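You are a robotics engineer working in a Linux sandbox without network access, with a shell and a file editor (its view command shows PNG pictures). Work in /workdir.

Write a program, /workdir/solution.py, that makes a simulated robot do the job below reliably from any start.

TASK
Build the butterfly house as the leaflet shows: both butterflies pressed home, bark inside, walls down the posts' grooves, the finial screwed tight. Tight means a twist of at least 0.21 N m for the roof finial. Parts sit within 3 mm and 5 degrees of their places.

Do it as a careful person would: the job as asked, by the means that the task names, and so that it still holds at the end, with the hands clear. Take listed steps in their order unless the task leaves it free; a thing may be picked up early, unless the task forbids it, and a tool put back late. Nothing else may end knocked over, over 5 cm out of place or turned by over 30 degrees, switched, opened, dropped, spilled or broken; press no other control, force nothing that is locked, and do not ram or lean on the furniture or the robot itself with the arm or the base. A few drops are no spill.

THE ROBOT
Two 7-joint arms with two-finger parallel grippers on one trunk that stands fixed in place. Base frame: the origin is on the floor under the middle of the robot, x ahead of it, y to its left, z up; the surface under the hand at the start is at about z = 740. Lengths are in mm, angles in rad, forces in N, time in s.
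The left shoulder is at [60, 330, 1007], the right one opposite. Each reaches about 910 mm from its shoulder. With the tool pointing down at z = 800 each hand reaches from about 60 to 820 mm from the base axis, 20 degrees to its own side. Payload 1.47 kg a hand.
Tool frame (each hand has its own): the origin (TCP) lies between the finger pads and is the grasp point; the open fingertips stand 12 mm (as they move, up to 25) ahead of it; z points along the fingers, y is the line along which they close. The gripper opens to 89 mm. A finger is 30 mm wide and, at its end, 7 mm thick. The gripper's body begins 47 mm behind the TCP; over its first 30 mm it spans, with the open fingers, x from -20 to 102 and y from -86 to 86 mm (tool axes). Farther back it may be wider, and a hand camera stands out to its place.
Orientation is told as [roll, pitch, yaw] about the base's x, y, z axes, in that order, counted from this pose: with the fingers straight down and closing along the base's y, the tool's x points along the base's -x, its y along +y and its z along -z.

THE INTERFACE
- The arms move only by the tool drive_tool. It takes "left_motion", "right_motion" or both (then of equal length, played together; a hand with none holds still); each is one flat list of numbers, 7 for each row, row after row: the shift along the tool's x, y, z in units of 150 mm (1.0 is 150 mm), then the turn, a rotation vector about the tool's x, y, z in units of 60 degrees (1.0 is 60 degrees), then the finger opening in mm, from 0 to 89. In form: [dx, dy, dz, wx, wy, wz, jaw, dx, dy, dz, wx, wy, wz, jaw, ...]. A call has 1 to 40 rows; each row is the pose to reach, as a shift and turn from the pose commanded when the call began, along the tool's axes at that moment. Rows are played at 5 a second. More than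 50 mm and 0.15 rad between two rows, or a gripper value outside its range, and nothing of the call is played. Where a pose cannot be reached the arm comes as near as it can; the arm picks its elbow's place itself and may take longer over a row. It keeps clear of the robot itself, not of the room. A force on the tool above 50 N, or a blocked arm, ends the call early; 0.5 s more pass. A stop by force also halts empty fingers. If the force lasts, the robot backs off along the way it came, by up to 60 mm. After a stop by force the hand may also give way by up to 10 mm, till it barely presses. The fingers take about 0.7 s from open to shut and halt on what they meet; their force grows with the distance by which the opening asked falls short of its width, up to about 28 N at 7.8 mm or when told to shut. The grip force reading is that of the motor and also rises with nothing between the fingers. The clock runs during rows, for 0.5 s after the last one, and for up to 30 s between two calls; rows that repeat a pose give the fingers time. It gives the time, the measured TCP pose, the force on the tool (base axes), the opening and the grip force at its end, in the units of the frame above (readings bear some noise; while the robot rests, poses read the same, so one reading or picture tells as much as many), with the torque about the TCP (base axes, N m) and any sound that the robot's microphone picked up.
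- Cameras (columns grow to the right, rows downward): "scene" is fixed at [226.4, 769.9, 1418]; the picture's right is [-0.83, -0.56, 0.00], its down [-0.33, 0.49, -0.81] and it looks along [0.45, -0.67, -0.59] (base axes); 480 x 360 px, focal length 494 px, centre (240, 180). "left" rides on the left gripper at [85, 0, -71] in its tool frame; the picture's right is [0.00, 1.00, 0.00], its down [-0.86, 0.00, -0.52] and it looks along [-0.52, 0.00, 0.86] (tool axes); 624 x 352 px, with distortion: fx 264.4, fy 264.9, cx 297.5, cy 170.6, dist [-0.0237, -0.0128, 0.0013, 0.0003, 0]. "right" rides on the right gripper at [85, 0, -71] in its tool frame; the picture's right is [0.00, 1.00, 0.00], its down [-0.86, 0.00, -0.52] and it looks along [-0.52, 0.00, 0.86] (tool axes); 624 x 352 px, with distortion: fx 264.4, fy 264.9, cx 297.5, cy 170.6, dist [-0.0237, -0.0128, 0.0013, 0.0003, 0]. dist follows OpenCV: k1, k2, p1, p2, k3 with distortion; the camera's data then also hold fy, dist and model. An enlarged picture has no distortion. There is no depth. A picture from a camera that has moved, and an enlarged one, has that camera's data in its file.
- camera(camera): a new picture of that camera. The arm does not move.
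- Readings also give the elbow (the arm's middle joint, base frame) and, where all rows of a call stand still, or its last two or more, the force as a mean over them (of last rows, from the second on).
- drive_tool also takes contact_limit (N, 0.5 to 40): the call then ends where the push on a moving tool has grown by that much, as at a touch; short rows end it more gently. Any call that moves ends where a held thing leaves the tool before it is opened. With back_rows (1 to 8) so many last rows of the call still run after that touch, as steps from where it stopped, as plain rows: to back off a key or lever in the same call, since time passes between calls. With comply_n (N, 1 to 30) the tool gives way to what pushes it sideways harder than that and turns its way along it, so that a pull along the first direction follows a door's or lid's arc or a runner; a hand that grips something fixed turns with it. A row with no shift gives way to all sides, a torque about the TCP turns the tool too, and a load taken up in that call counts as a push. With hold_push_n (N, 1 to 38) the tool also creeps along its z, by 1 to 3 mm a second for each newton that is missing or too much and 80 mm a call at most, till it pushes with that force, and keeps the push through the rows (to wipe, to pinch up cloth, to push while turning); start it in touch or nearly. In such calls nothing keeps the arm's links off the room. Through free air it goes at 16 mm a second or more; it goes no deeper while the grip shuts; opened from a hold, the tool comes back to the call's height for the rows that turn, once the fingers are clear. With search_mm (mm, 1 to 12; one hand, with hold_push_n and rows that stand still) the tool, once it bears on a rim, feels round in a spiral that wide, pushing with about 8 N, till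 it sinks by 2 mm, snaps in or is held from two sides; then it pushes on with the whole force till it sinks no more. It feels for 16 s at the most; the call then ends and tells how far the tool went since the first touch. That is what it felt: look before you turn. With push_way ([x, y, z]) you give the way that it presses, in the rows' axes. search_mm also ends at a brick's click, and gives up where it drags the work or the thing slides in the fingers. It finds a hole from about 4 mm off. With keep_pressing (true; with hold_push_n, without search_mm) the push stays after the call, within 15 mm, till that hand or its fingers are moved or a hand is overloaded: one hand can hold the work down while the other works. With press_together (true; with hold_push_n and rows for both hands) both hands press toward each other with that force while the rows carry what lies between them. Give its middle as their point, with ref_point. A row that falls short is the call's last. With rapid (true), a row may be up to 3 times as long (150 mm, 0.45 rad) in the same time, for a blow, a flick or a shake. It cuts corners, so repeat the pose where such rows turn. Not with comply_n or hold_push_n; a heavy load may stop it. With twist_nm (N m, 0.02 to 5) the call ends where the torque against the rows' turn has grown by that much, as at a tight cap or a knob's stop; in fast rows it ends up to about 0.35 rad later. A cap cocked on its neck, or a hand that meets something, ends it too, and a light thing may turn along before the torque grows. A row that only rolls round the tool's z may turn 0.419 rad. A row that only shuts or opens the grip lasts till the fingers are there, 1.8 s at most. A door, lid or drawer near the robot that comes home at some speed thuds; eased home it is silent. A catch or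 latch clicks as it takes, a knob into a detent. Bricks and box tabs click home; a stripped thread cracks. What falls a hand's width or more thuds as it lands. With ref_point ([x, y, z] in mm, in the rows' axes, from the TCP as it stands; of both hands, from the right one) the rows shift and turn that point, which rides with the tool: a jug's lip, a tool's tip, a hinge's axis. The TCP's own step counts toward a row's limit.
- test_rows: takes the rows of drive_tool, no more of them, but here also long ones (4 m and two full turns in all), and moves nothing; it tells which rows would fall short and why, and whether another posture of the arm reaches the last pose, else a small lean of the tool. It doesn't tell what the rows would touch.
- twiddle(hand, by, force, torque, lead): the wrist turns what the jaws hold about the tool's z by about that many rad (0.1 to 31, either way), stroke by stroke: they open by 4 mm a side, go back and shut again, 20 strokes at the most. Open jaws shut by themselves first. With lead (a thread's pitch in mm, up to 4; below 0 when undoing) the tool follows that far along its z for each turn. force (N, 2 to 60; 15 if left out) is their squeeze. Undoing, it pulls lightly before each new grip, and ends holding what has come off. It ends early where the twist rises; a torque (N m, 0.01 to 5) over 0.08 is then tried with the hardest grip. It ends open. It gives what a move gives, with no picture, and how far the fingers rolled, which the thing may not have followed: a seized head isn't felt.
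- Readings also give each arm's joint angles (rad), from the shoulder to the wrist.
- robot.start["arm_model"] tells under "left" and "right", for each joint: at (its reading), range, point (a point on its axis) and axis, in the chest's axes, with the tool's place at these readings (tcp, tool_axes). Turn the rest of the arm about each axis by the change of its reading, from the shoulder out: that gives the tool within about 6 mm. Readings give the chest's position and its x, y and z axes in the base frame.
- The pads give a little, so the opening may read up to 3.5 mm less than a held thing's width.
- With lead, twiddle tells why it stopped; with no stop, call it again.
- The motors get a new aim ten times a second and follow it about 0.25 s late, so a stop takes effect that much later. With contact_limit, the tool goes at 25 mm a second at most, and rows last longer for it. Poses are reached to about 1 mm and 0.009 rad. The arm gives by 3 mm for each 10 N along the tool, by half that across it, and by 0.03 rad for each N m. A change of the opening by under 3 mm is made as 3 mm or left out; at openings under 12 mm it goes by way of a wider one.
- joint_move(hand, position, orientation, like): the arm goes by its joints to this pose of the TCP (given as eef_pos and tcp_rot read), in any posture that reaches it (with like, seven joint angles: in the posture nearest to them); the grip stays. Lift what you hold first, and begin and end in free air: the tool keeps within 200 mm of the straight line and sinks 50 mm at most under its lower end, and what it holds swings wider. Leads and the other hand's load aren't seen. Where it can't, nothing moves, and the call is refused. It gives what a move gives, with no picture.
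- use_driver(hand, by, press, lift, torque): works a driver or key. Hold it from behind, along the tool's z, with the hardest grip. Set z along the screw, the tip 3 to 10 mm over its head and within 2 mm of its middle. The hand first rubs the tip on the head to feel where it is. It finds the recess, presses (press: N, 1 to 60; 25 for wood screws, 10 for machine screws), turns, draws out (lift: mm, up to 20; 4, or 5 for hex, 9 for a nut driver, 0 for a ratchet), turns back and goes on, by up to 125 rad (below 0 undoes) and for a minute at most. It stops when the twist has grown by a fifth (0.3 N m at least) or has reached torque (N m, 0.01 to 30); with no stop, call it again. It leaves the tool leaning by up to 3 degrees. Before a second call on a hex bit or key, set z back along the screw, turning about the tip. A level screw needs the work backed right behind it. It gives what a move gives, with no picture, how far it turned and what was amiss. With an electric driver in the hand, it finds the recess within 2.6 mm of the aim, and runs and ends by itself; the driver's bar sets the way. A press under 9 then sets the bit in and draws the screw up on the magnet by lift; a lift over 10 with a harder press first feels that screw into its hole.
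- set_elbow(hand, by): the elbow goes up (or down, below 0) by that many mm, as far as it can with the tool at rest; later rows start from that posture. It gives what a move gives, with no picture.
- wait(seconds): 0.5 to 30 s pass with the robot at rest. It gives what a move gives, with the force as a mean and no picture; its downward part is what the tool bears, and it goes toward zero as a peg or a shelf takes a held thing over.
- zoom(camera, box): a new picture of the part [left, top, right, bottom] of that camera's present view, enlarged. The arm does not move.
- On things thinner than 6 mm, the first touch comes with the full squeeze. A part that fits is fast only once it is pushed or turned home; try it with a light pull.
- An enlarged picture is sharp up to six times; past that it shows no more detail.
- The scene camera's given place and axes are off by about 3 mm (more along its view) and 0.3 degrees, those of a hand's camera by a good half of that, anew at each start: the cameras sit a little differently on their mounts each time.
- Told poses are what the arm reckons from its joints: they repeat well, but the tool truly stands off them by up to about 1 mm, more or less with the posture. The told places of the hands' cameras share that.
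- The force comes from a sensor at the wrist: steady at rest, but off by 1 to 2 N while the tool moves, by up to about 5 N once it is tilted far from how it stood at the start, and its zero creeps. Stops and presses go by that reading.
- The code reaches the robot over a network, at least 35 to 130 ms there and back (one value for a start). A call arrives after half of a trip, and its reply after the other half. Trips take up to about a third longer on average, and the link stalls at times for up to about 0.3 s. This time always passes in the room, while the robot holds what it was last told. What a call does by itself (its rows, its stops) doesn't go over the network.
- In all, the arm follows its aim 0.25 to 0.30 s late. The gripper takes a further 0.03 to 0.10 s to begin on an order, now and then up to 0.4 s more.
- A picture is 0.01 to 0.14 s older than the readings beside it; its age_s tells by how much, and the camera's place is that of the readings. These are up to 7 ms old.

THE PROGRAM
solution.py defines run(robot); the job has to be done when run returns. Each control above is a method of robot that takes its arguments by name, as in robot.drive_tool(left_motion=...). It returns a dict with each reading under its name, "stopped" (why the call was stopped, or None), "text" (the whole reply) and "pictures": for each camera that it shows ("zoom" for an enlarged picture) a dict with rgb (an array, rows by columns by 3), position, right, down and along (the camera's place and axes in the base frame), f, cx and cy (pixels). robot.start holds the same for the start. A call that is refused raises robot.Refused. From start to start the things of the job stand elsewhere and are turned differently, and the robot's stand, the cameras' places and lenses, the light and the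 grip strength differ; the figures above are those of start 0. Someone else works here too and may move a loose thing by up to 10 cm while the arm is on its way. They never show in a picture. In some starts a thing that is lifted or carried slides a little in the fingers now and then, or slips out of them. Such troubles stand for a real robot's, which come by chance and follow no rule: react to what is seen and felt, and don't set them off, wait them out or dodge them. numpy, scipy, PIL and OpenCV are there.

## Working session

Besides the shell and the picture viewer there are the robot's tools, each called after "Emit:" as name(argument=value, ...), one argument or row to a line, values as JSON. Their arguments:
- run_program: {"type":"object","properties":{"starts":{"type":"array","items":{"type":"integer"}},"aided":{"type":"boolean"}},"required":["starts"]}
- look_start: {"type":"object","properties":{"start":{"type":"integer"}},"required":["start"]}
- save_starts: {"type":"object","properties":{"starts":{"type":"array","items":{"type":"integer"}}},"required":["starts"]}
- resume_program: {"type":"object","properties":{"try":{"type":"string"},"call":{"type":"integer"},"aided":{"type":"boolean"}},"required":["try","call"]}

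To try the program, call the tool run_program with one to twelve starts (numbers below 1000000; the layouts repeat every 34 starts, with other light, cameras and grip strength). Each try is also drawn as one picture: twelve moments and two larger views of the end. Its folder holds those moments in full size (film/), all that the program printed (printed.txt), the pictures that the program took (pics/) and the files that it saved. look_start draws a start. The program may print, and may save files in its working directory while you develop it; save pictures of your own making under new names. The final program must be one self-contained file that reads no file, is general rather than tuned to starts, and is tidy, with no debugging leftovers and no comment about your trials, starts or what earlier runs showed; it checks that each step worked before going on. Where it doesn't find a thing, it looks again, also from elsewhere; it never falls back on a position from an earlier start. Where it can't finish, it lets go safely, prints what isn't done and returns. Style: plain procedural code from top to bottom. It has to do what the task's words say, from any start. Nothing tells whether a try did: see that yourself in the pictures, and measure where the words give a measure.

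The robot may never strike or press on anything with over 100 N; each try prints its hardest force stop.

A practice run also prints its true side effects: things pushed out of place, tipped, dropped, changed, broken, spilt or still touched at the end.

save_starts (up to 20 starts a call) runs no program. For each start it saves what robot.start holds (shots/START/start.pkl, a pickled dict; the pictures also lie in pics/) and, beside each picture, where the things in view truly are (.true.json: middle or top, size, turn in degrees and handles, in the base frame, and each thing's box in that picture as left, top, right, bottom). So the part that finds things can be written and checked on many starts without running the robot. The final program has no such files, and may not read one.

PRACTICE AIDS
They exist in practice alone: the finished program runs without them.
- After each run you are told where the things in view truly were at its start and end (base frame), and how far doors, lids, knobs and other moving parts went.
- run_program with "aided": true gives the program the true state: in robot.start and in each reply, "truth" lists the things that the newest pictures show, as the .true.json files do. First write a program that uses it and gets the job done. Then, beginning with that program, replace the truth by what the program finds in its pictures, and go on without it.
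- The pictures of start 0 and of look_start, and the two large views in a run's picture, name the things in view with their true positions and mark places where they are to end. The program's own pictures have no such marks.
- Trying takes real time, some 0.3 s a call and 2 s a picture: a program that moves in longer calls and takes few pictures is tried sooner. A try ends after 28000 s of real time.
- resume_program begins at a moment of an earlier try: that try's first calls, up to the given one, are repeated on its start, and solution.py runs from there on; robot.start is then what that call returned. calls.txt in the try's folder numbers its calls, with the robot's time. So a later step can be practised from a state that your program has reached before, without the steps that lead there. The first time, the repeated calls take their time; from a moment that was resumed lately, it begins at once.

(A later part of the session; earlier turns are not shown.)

```bash
cd /workdir && cat solution.py | tail -80 && ls runs | tail -5 && wc -l src/*.py
```

```text
import sys,os,pickle; sys.path.insert(0,'/workdir')
import dev as D
from dev import *
P=yawed(116,(539,76,740))
def tr():
    zoom('right',at(P,[(-30,-30,220),(30,30,280)]));a=[t['yaw'] for t in TRUTH.get('now',[]) if t['name']=='roof finial']
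    D.order('camera',camera='scene');b=[t['yaw'] for t in TRUTH.get('now',[]) if 'floor' in t['name']];return 'finial',a,'floor',b,NOW['heard'],'left f',reading('left','ft_force')
def tw(**k):
    r=D.order('twiddle',hand='right',lead=1.0,**k);NOW['aim']['right']=tool('right');NOW['gap']['right']=43
    log('TWIDDLE',k,r['stopped'],r['fingers rolled'],r['strokes'],tr())
def steps(h,n,by):
    o=[];D.set_gap(h,0);o.append('grip %s'%reading(h,'finger_force'))
    for i in range(n):
        D.play(h,[NOW['aim'][h]@yawed(by)]);m=reading(h,'moment')[2];D.rest();o.append('%.2f/%.2f'%(m,reading(h,'moment')[2]))
    D.set_gap(h,43);log('STEPS',by,' '.join(o),tr());D.glide(h,NOW['aim'][h]@yawed(-by*n))
def run(robot):
    robot.start['pictures']=pickle.load(open('/workdir/shots/0/start.pkl','rb'))['pictures']
    D.begin(robot);D.spy(False);D.narrate();h='right';NOW['gap'][h]=43;fl=built(0,P);log('BEFORE',tr());D.check_ahead=lambda *a:None
    D.hold_down('left',fl);log('HELD',tr())
    tw(by=12,force=15,torque=.3)
    for i in range(3): steps(h,3,4)
    for i in range(8): steps(h,3,-4)
    tw(by=12,force=30,torque=.3);tw(by=3,force=30,torque=.3);steps(h,3,4)
    tw(by=3,force=30,torque=.45);steps(h,3,4);tw(by=3,force=30,torque=.7);steps(h,3,4);steps(h,3,-4)
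019_start4
019_start5
019_start8
019_start9
020_start0
   338 src/a_shapes.py
   262 src/b_arms.py
   192 src/c_fit.py
   228 src/d_robot.py
   366 src/e_find.py
   236 src/f_plan.py
   316 src/g_hands.py
   280 src/h_build.py
  2218 total
```

Emit:
resume_program(
  try="017_start0",
  call=1126,
  aided=true,
)

```text
start 0: the program ran to its end; ended at 1694 s after 215 calls; force stops 0; side effects: bh roof is still touched; picture: runs/021_start0/film.png
truly, at the start (base frame, mm): butterfly house floor middle [570.0, 90.0, 862.0], turned 115.0 degrees; grooved corner post middle [531.0, 421.0, 829.0], turned 94.0 degrees; grooved corner post middle [534.0, 371.0, 829.0], turned 94.0 degrees; grooved corner post middle [538.0, 321.0, 829.0], turned -176.0 degrees; grooved corner post middle [541.0, 271.0, 829.0], turned -176.0 degrees; plain back wall middle [828.0, 392.0, 821.0], turned -112.0 degrees; one-slot side wall middle [735.0, 429.0, 821.0], turned -112.0 degrees; one-slot side wall middle [790.0, 295.0, 821.0], turned -112.0 degrees; three-slot front wall middle [697.0, 332.0, 821.0], turned -112.0 degrees; bark strip middle [510.0, -65.0, 810.0], turned -90.0 degrees; bark strip middle [510.0, -115.0, 810.0], turned -90.0 degrees; butterfly house roof middle [773.0, -149.0, 774.0], turned -22.0 degrees; copper nectar cup middle [440.0, -141.0, 754.0], turned 152.0 degrees; roof finial middle [436.0, -60.0, 754.0], turned -103.0 degrees; orange stem butterfly middle [624.0, -358.0, 752.0], turned -104.0 degrees; blue stem butterfly middle [510.0, -359.0, 752.0], turned -152.0 degrees
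truly, at the end (base frame, mm): butterfly house floor middle [573.0, 91.0, 862.0], turned 116.0 degrees; grooved corner post middle [604.0, 55.0, 829.0], turned 116.0 degrees; grooved corner post middle [564.0, 137.0, 829.0], turned -154.0 degrees; grooved corner post middle [483.0, 97.0, 829.0], turned -65.0 degrees; one-slot side wall middle [524.0, 117.0, 835.0], turned -154.0 degrees; bark strip middle [535.0, 94.0, 810.0], turned -63.0 degrees; butterfly house roof middle [544.0, 76.0, 937.0], turned 26.0 degrees; copper nectar cup middle [632.0, 119.0, 762.0], turned -62.0 degrees; roof finial middle [543.0, 76.0, 992.0], turned 125.0 degrees; orange stem butterfly middle [661.0, 76.0, 779.0], turned 119.0 degrees; blue stem butterfly middle [616.0, 169.0, 779.0], turned 116.0 degrees; bark rack middle [510.0, -156.0, 750.0], turned -90.0 degrees; post rack middle [536.0, 346.0, 750.0], turned -86.0 degrees; wall rack middle [765.0, 361.0, 750.0], turned -112.0 degrees
```

```bash
cd /workdir && grep -E "BEFORE|HELD|STEPS|TWIDDLE" runs/021_start0/log.txt; cat src/h_build.py
```

```text
1404.4 BEFORE ('finial', [107.0], 'floor', [116.0], '', 'left f', array([ 0.4, -0.6,  0. ]))
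1435.5 HELD ('finial', [107.0], 'floor', [116.0], '', 'left f', array([-2.2,  1.9, 13.7]))
1472.0 TWIDDLE {'by': 12, 'force': 15, 'torque': 0.3} the twist at the wrist rose to the torque asked for 6.039 4 ('finial', [125.0], 'floor', [116.0], '', 'left f', array([-1.1,  1. , 14.9]))
1480.7 STEPS 4 grip 27.9 0.30/0.26 0.27/0.24 0.23/0.21 ('finial', [125.0], 'floor', [116.0], '', 'left f', array([-1.2,  1. , 14.6]))
1490.6 STEPS 4 grip 27.7 0.30/0.25 0.27/0.26 0.23/0.20 ('finial', [125.0], 'floor', [116.0], '', 'left f', array([-0.7,  0.7, 13. ]))
1500.4 STEPS 4 grip 27.8 0.31/0.28 0.27/0.27 0.26/0.21 ('finial', [125.0], 'floor', [116.0], '', 'left f', array([-1.2,  0.5, 12.6]))
1509.9 STEPS -4 grip 28.0 -0.25/-0.19 -0.36/-0.27 -0.31/-0.27 ('finial', [125.0], 'floor', [116.0], '', 'left f', array([-2.2,  0.3, 13.4]))
1519.7 STEPS -4 grip 27.9 -0.21/-0.16 -0.37/-0.30 -0.31/-0.27 ('finial', [125.0], 'floor', [116.0], '', 'left f', array([-1.8, -0.1, 13.2]))
1529.9 STEPS -4 grip 28.0 -0.20/-0.14 -0.36/-0.31 -0.31/-0.26 ('finial', [126.0], 'floor', [116.0], '', 'left f', array([-1.2, -0.7, 14.6]))
1539.6 STEPS -4 grip 27.8 -0.19/-0.12 -0.40/-0.33 -0.33/-0.29 ('finial', [126.0], 'floor', [116.0], '', 'left f', array([-1.4, -0.1, 13.2]))
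1549.6 STEPS -4 grip 27.8 -0.21/-0.17 -0.34/-0.31 -0.34/-0.31 ('finial', [126.0], 'floor', [116.0], '', 'left f', array([-1.3, -0.4, 13. ]))
1559.8 STEPS -4 grip 27.9 -0.19/-0.14 -0.37/-0.29 -0.35/-0.32 ('finial', [126.0], 'floor', [116.0], '', 'left f', array([-1.4, -0.5, 13.1]))
1569.5 STEPS -4 grip 27.4 -0.17/-0.14 -0.34/-0.31 -0.35/-0.34 ('finial', [126.0], 'floor', [116.0], '', 'left f', array([-1.1, -0.8, 14.6]))
1579.7 STEPS -4 grip 27.8 -0.20/-0.16 -0.34/-0.31 -0.35/-0.32 ('finial', [126.0], 'floor', [116.0], '', 'left f', array([-1.4, -0.9, 14.6]))
1593.5 TWIDDLE {'by': 12, 'force': 30, 'torque': 0.3} the twist at the wrist rose to the torque asked for 0.017 2 ('finial', [126.0], 'floor', [116.0], '', 'left f', array([-1.4, -0.7, 14.2]))
1606.7 TWIDDLE {'by': 3, 'force': 30, 'torque': 0.3} the twist at the wrist rose to the torque asked for 0.017 2 ('finial', [125.0], 'floor', [116.0], '', 'left f', array([-1.6, -0.3, 14.2]))
1615.7 STEPS 4 grip 28.4 0.26/0.22 0.21/0.15 0.16/0.14 ('finial', [125.0], 'floor', [116.0], '', 'left f', array([-1.5,  0. , 13.9]))
1644.8 TWIDDLE {'by': 3, 'force': 30, 'torque': 0.45} it turns too hard, or the strokes slip, at about 0.42 N m 1.571 4 ('finial', [125.0], 'floor', [116.0], '', 'left f', array([-1.7,  0. , 13.2]))
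1653.3 STEPS 4 grip 28.3 0.23/0.19 0.18/0.13 0.14/0.12 ('finial', [125.0], 'floor', [116.0], '', 'left f', array([-1.4, -0.2, 13.1]))
1673.6 TWIDDLE {'by': 3, 'force': 30, 'torque': 0.7} None 3.002 3 ('finial', [125.0], 'floor', [116.0], '', 'left f', array([-1.7,  0. , 13.4]))
1682.6 STEPS 4 grip 27.8 0.11/0.09 0.22/0.22 0.32/0.29 ('finial', [125.0], 'floor', [116.0], '', 'left f', array([-1.4,  0.1, 13.2]))
1692.3 STEPS -4 grip 27.9 -0.29/-0.26 -0.28/-0.28 -0.22/-0.19 ('finial', [125.0], 'floor', [116.0], '', 'left f', array([-1.1, -0.5, 12.8]))


# ---------------------------------------------------------------- the job

PITCH = 1.0
TIGHT = 0.24


def open_seats(step, floor):
    return [seat for seat in step if not any(t["done"] and norm((t["seat"] - seat[1])[:3, 3]) < 8 for t in members(floor))]


def is_over(thing, seat, floor):
    """Whether a part is in this seat of the floor, though it may still have to be sent home."""
    kind, middle = thing["kind"], SHAPES[thing["kind"]]["middle"]
    if thing["base"] is not floor or kind != seat[0]:
        return False
    home = alike(kind, seat[1], thing["seat"])
    x, y, z = at(thing["seat"], middle) - at(home, middle)
    aside, above = (5, 125) if kind in WALLS else {"finial": (5, 14), "roof": (4, 4.5)}.get(kind, (2.5, 4.5))
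    return np.hypot(x, y) < aside and z < above and apart(home, thing["seat"])[1] < (8 if kind == "finial" else 4)


def note_done(thing, seat, floor):
    seat_in(thing, floor, floor["pose"] @ alike(seat[0], seat[1], inv(floor["pose"]) @ thing["pose"]))
    thing["done"] = True


def next_route(seats, floor):
    """The part to move next, its seat and its route. Parts that can go straight to a seat come first, and the far posts."""
    held = [t for t in NOW["things"] if t["held"]]
    if all(seat[0] == "post" for seat in seats):
        seats = sorted(seats, key=lambda seat: -sum(norm((t["pose"] - floor["pose"] @ seat[1])[:3, 3])
                                                    for t in things_of("post") if not t["done"] and t["pose"] is not None))
    for effort in range(3):
        for seat in seats:
            routes = [(thing, seat, route(thing, goal_for(seat, floor), effort)) for thing in held or things_of(seat[0])
                      if thing["kind"] == seat[0] and not thing["done"] and thing["pose"] is not None
                      and is_free(thing, floor["pose"] @ seat[1], floor)]
            routes = [r for r in routes if r[2]]
            if routes:
                return min(routes, key=lambda r: sum(map(cost, r[2])))
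    return None


def in_the_way(floor, T):
    """The small parts that lie where the floor would."""
    return [t for t in obstacles(floor) if t["kind"] in SMALL and t["base"] is None
            and clearance(placed(t["pose"], part_balls(t["kind"])), [dict(floor, pose=T)], 20.0, -np.inf) < 14]


def move_aside(thing, reserved):
    """The best move that puts a part out of the way, if it can be so that it is ready for its last move."""
    last = [(hand, grasp) for hand in HANDS for grasp in grasps(thing["kind"]) if will_do(thing["kind"], grasp)]
    places = standing_places(thing, reserved)
    ready = [place for place in places if any(way_at(thing, place, *hold) for hold in last)]
    return min(moves_to(thing, ready) or moves_to(thing, places + lying_places(thing, reserved)), key=cost, default=None)


def rehearse(floor, T):
    """Plans the job with the floor at this pose. Returns how many seats would stay open, and the moves that lay it there."""
    saved, moves, missed = [dict(t) for t in NOW["things"]], [], 0
    for thing in in_the_way(floor, T) + [floor] if T is not floor["pose"] else ():
        if thing is floor:
            ranked = sorted(moves_to(floor, [spot("floor", T, None, 0)]), key=cost)
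            move = next((move for move in ranked[:2] if can_carry(floor, *move)), None)
        else:
            move = move_aside(thing, dict(floor, pose=T))
        if move is None:
            missed = np.inf
            break
        moves.append((thing, *move))
        seat_in(thing, move[1]["place"]["base"], move[1]["pose"])
    for step in STEPS if not missed else ():
        while found := next_route(open_seats(step, floor), floor):
            set_pose(found[0], T @ found[1][1])
            note_done(*found[:2], floor)
            missed += 0.4 * (found[2][0][1] is ANYWHERE)
        missed += len(open_seats(step, floor))
    for thing, state in zip(NOW["things"], saved):
        thing.update(state)
    return missed, moves


def floor_spots(floor):
    """Spots for the floor, those first at which both hands can work well."""
    outline = np.array([(x, y, 12, 0) for x in range(-72, 73, 9) for y in range(-132, 67, 9)
                        if abs(x) == 72 or y in (-132, 66) or x % 36 == (y + 105) % 36 == 0], float)
    grid = np.array(list(itertools.product(range(490, 620, 10), range(-200, 221, 15), range(-180, 180, 10))))
    poses = np.array([yawed(yaw, (x, y, TABLE)) for x, y, yaw in grid])
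    balls, others = placed(poses, outline), obstacles(floor, *members(floor))
    room = clearance(balls, [t for t in others if t["kind"] not in SMALL], 70.0, -np.inf)
    costs = np.abs(grid[:, 0] - 530) / 25 + np.abs(np.abs(grid[:, 2]) - 90) / 20 + 60 / room.clip(1) \
        + norm(poses[:, :3, 3] - floor["pose"][:3, 3]) / 150 + norm(poses[:, :3, 0] - floor["pose"][:3, 0]) / 3
    for thing in others:
        if thing["kind"] in SMALL:
            costs += 1.5 * (clearance(balls, [thing], 20.0, -np.inf) < 15)
    costs[(room < 10) | (balls[..., 0].min(1) < 410)] = np.inf
    while np.isfinite(costs.min()):
        best = poses[costs.argmin()]
        yield best
        costs[(norm(poses[:, :3, 3] - best[:3, 3]) < 35) & (poses[:, :3, 0] @ best[:3, 0] > 0.93)] = np.inf


def site_floor(floor):
    """Lays the floor where the hands can reach all of the house."""
    missed, moves = rehearse(floor, floor["pose"])
    best = (missed + 0.5 * (floor["pose"][0, 3] > 595 and "site" not in NOW), moves)
    for T in itertools.islice(floor_spots(floor), 12):
        if best[0] > 0 and not things_of("roof")[0]["done"]:
            best = min(best, rehearse(floor, T), key=lambda option: option[0])
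    for thing, pick, drop in best[1]:
        if not take(thing, pick, drop["pose"][:3, 3]):
            return
        let_go(thing, drop["place"]["base"], carry(thing, drop))
        if apart(thing["pose"], drop["pose"])[0] > 12:
            return
    if not all(best):
        NOW["site"] = floor["pose"]


def hold_down(hand, floor):
    """Holds the house still for the other hand, by pressing on its roof from the side with the shut fingertips."""
    others = obstacles() + arm_things(OTHER[hand]) + [dict(kind="whirl", pose=tool(OTHER[hand]))]
    ways = []
    for face, skew, lean, roll in itertools.product(range(0, 360, 90), (-30, 0, 30), (75, 85), (0, 90, 270)):
        T = floor["pose"] @ yawed(face) @ leaning((-56, 0, 206), skew, lean, roll) @ pose((0, 0, -tip_reach(0)))
        path = [T, T @ pose((0, 0, -BACK_OFF)), shifted(T, -14 * Z)]
        room = clearance(placed(np.array(path[:2]), gripper_balls(0)), others, 10.0).min()
        arm = reach(hand, path, others) if room > 2 else None
        if arm:
            ways.append((arm[1] + abs(skew) / 30 + 6 / room + norm(arm[0][1] - reading(hand, "joint angles")) / 3, path, arm[0]))
    if not ways:
        raise Trouble("the house cannot be held")
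    _, (T, back, _), arm = min(ways, key=lambda way: way[0])
    set_gap(hand, 0)
    travel(hand, arm[1])
    steer(hand, T, contact_limit=5)
    steer(hand, shifted(T, -22 * Z), speed=10, contact_limit=3)
    play(hand, [NOW["aim"][hand]] * 10, hold_push_n=14, push_way=(-tool(hand)[2, :3]).tolist(), keep_pressing=True)
    return T, back


def twist_felt(hand):
    twists = []
    for _ in range(4):
        order("wait", seconds=0.5)
        twists.append(reading(hand, "moment")[2])
    return np.mean(twists)


def screw_on(thing, floor, home):
    """Turns the gripped finial down the rod, measures the twist that it takes, and lets go."""
    hand, twist = thing["held"], 0
    with contextlib.suppress(Trouble):
        park(OTHER[hand], home[:3, 3])
    for _ in range(3):
        reply = order("twiddle", hand=hand, by=31, lead=PITCH, force=15, torque=TIGHT + 0.06)
        NOW["aim"][hand] = tool(hand)
        thing["sunk"] += reply["fingers rolled"] / (2 * np.pi) * PITCH
        if reply["stopped"] and thing["sunk"] > 3.5:
            break
    for _ in range(5):
        set_gap(hand, thing["grasp"]["open"])
        glide(hand, NOW["aim"][hand] @ yawed(-8))
        slack = twist_felt(hand)
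        set_gap(hand, 0)
        check_grip(thing)
        glide(hand, NOW["aim"][hand] @ yawed(8))
        twist = twist_felt(hand) - slack
        if twist > TIGHT:
            break
    thing["done"] = twist > TIGHT and thing["sunk"] > 3.5
    let_go(thing, floor, home)
    if not thing["done"]:
        raise Trouble("the finial is not tight")


def send_home(thing, seat, floor):
    """Presses a part that is in its seat all the way down."""
    kind, home = thing["kind"], floor["pose"] @ alike(seat[0], seat[1], thing["seat"])
    if kind == "finial":
        way = cheapest(way_at(thing, present_spot(thing), hand, grasp)
                       for hand in HANDS for grasp in grasps(kind) if will_do(kind, grasp))
        if way is None or not grip(thing, way, home[:3, 3]):
            raise Trouble("the finial could not be gripped on its rod")
        screw_on(thing, floor, floor["pose"] @ seat[1])
    elif kind in BUTTERFLIES:
        if push_home(thing, home, 55.5, 44) > 1.5 and "snap" not in NOW["heard"]:
            raise Trouble(f"the {kind} did not snap in")
    elif kind in WALLS and (thing["pose"] - home)[2, 3] > 2.5:
        if push_home(thing, home, 149, 15) > 2.5:
            raise Trouble(f"the {kind} sticks in its grooves")
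    note_done(thing, seat, floor)


def make_move(seats, floor):
    """Takes one part one move nearer to its seat."""
    for thing, seat in itertools.product(members(floor), seats):
        if not thing["done"] and is_over(thing, seat, floor):
            return send_home(thing, seat, floor)
    found = next_route(seats, floor)
    if found is None:
        NOW.pop("site")
        for thing in NOW["things"]:
            thing["failed"] = ()
        raise Trouble("no part can be brought to its seat")
    thing, seat, ((pick, drop), *later) = found
    if thing["held"]:
        park(OTHER[thing["held"]], drop["pose"][:3, 3])
    elif not take(thing, pick, drop["pose"][:3, 3] + drop["place"]["sunk"] * Z):
        return
    if drop is ANYWHERE:
        return put_down(thing)
    T = carry(thing, drop)
    if not later and thing["kind"] == "finial":
        thing["sunk"] = 0
        return screw_on(thing, floor, T)
    thing["done"] = not later and thing["kind"] in BUTTERFLIES and "snap" in NOW["heard"]
    let_go(thing, drop["place"]["base"], T)


def work_on(seats, floor, troubles):
    """Makes the next move, after clearing up what the last troubles have left."""
    for thing in filter(None, map(load, HANDS)):
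        check_grip(thing)
        thing["pose"] = tool(thing["held"]) @ thing["grip"]
        if not lost():
            thing["failed"] += ((thing["held"], thing["grasp"]["number"]),)
    if (troubles or lost()) and not look_for_lost() and any(t["kind"] in ("floor", *(s[0] for s in seats)) for t in lost()):
        raise Trouble("not found: " + ", ".join(t["kind"] for t in lost()))
    sited = "site" in NOW and apart(NOW["site"], floor["pose"])[0] < 15
    for thing in filter(None, map(load, HANDS)):
        if "site" not in NOW or troubles > 3:
            return put_down(thing)
    if sited or any(map(load, HANDS)):
        make_move(seats, floor)
    else:
        site_floor(floor)


def build():
    """Works through the leaflet, for as long as it gets on."""
    floor, troubles, idle, most = things_of("floor")[0], 0, 0, 0
    while idle < 16 and (seats := next(filter(None, (open_seats(step, floor) for step in STEPS)), None)):
        try:
            work_on(seats, floor, troubles)
            troubles = 0
        except Trouble as trouble:
            print(f"{trouble}; trying again")
            troubles += 1
        done = sum(t["done"] for t in NOW["things"])
        idle, most = (idle + 1) * (done <= most), max(done, most)


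def begin(robot):
    NOW.clear()
    NOW.update(robot=robot, read=dict(robot.start), things=[], heard="", wood={}, gauged=set(), **{"at rest": True})
    NOW.update(aim={hand: tool(hand) for hand in HANDS}, gap=dict.fromkeys(HANDS, 89), mount=dict.fromkeys(HANDS, np.zeros(3)))
    add_thing("leaflet", pose((LEAFLET, 0, TABLE)))
    add_thing("floor")
    for kind, stock in STOCK.items():
        rack = add_thing(kind)
        for part, (_, seat) in zip(stock, SEATS[kind]):
            add_thing(part, None, rack, seat)
    for kind in ("roof", *BUTTERFLIES, "cup", "finial"):
        add_thing(kind)


def run(robot):
    begin(robot)
    build()
    for hand in HANDS:
        with contextlib.suppress(Trouble):
            if load(hand):
                put_down(load(hand))
            rise(hand)
            park(hand)
    missing = [seat[0] for step in STEPS for seat in open_seats(step, things_of("floor")[0])]
    print("Not done: " + ", ".join(missing) if missing else "The butterfly house is built.")
```

View /workdir/runs/021_start0/film.png

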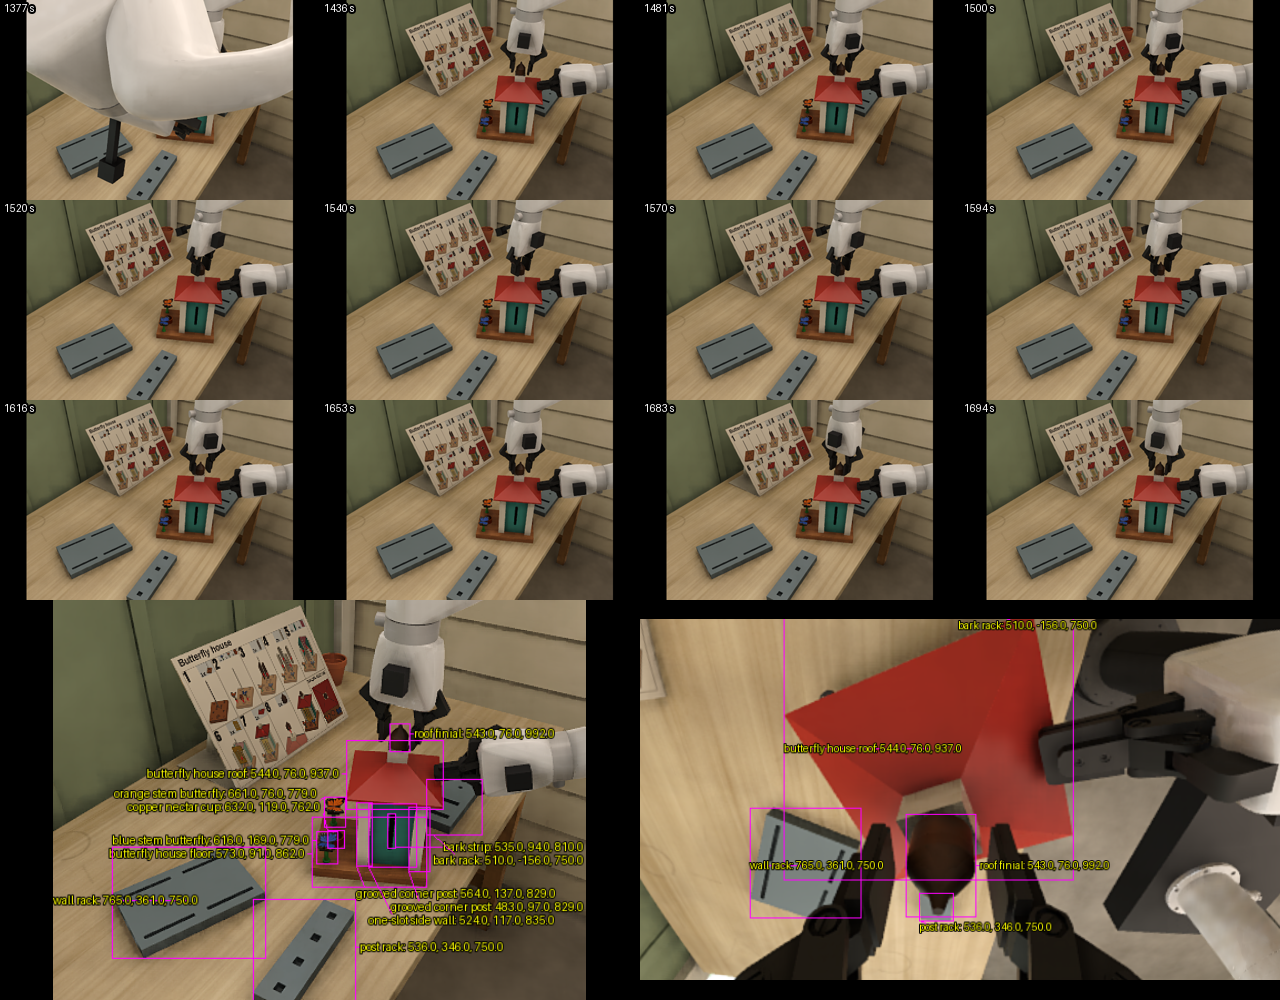

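```bash
cd /workdir && cat seg.sh; ./seg.sh 021_start0 1404 1482 | cut -c1-260 | head -60; grep -n "twiddle" runs/021_start0/calls.txt | head; grep -n "floor middle" runs/017_start0/*.txt | head -3 | cut -c1-200
```

```text
#!/bin/bash
sed -E 's/ m \[[^]]*\]//; s/the force on the tool changed by as much as/STOP/; s/\{.contact_limit.: ([0-9])\}/c\1/; s/ err \[[^]]*\]//; s/ +/ /g' runs/$1/log.txt | awk -v a=$2 -v b=$3 '$1>=a && $1<=b' | cut -c1-${4:-150}
1404.4 #2 camer {'camera': 'scene'} l at [ 420.3 490.3 1130. ] gap 88.8 f [0.4, -0.6, 0.0] {'taken': ''}
1404.4 BEFORE ('finial', [107.0], 'floor', [116.0], '', 'left f', array([ 0.4, -0.6, 0. ]))
1406.0 #3 drive l at [ 420.2 490.3 1130. ] gap 0.0 f [0.5, -0.6, -0.1] 
1413.8 #4 joint l at [386.2 393.7 926.4] gap 0.0 f [0.0, 0.1, -0.5] 
1417.4 #5 drive {'contact_limit': 10} l at [409.3 324.6 911.5] gap 0.0 f [-0.2, 0.2, -0.2] 
1419.3 #6 drive l at [427.1 204. 965. ] gap 0.0 f [-0.1, 0.4, -0.1] 
1420.9 #7 drive l at [ 405.9 105. 1013.1] gap 0.0 f [-0.1, 0.7, -0.2] 
1421.8 #8 joint l at [ 398.9 85.6 1022.8] gap 0.0 f [-0.3, 0.6, 0.1] 
1426.0 #9 drive {'contact_limit': 10} l at [415. 15.9 967.3] gap 0.0 f [-0.2, 0.7, 0.3] 
1426.0 travelled, posture off 0.03
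1428.9 #10 drive c5 l at [467.7 40.6 953.6] gap 0.0 f [-0.3, 0.5, 0.1] 
1431.8 #11 drive c3 l at [467.3 40.9 934.7] gap 0.0 f [-0.4, 0.3, 0.2] STOP 
1434.4 #12 drive {'hold_push_n': 14, 'keep_pressing': True} l at [467.6 40.4 934.3] gap 0.0 f [-2.3, 1.9, 13.8] 
1435.5 #13 wait {'seconds': 0.5} l at [467.8 40.2 934.4] gap 0.0 f [-2.2, 1.9, 13.7] 
1435.5 #15 camer {'camera': 'scene'} l at [467.8 40.2 934.4] gap 0.0 f [-2.2, 1.9, 13.7] {'taken': ''}
1435.5 HELD ('finial', [107.0], 'floor', [116.0], '', 'left f', array([-2.2, 1.9, 13.7]))
1470.9 #16 twidd {'lead': 1.0, 'by': 12, 'force': 15, 'torque': 0.3} r at [ 540. 76.3 1000.7] gap 42.2 f [0.5, 0.5, 0.1] the twist at the wrist rose t
1472.0 #17 wait {'seconds': 0.5} r at [ 540. 76.3 1000.7] gap 42.2 f [0.5, 0.4, 0.1] 
1472.0 #19 camer {'camera': 'scene'} r at [ 540. 76.3 1000.7] gap 42.2 f [0.5, 0.4, 0.1] {'taken': ''}
1472.0 TWIDDLE {'by': 12, 'force': 15, 'torque': 0.3} the twist at the wrist rose to the torque asked for 6.039 4 ('finial', [125.0], 'floor', [116.0]
1473.2 #20 drive r at [ 539.9 76.3 1000.8] gap 28.4 f [1.7, 1.2, 0.2] 
1474.0 #21 drive r at [ 539.5 76.5 1000.8] gap 28.7 f [-1.0, 0.4, 2.6] 
1475.1 #22 wait {'seconds': 0.5} r at [ 539.6 76.5 1000.8] gap 28.7 f [-1.7, 0.4, 2.6] 
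1475.8 #23 drive r at [ 540.1 76. 1000.8] gap 28.7 f [0.6, 0.8, 2.3] 
1476.9 #24 wait {'seconds': 0.5} r at [ 540.1 76. 1000.8] gap 28.7 f [2.0, 0.9, 2.7] 
1477.7 #25 drive r at [ 539.5 76.4 1000.8] gap 28.7 f [-1.3, 0.0, 1.3] 
1478.7 #26 wait {'seconds': 0.5} r at [ 539.6 76.4 1000.8] gap 28.7 f [-2.1, -0.6, 1.1] 
1479.7 #27 drive r at [ 540.4 76.2 1000.5] gap 43.2 f [0.6, 0.6, 0.1] 
1480.7 #28 wait {'seconds': 0.5} r at [ 540.4 76.2 1000.6] gap 43.2 f [0.6, 0.6, 0.2] 
1480.7 #30 camer {'camera': 'scene'} r at [ 540.4 76.2 1000.6] gap 43.2 f [0.6, 0.6, 0.2] {'taken': ''}
1480.7 STEPS 4 grip 27.9 0.30/0.26 0.27/0.24 0.23/0.21 ('finial', [125.0], 'floor', [116.0], '', 'left f', array([-1.2, 1. , 14.6]))
1481.8 #31 drive r at [ 540.2 76. 1001. ] gap 43.2 f [0.2, 0.5, 0.1] 
1110:1110 1289.2 s twiddle
1114:1114 1318.1 s twiddle
1118:1118 1346.8 s twiddle
1122:1122 1375.7 s twiddle
1126:1126 1404.4 s twiddle
1142:1142 1470.9 s twiddle
1278:1278 1592.5 s twiddle
1282:1282 1605.7 s twiddle
1298:1298 1643.7 s twiddle
1314:1314 1672.6 s twiddle
```

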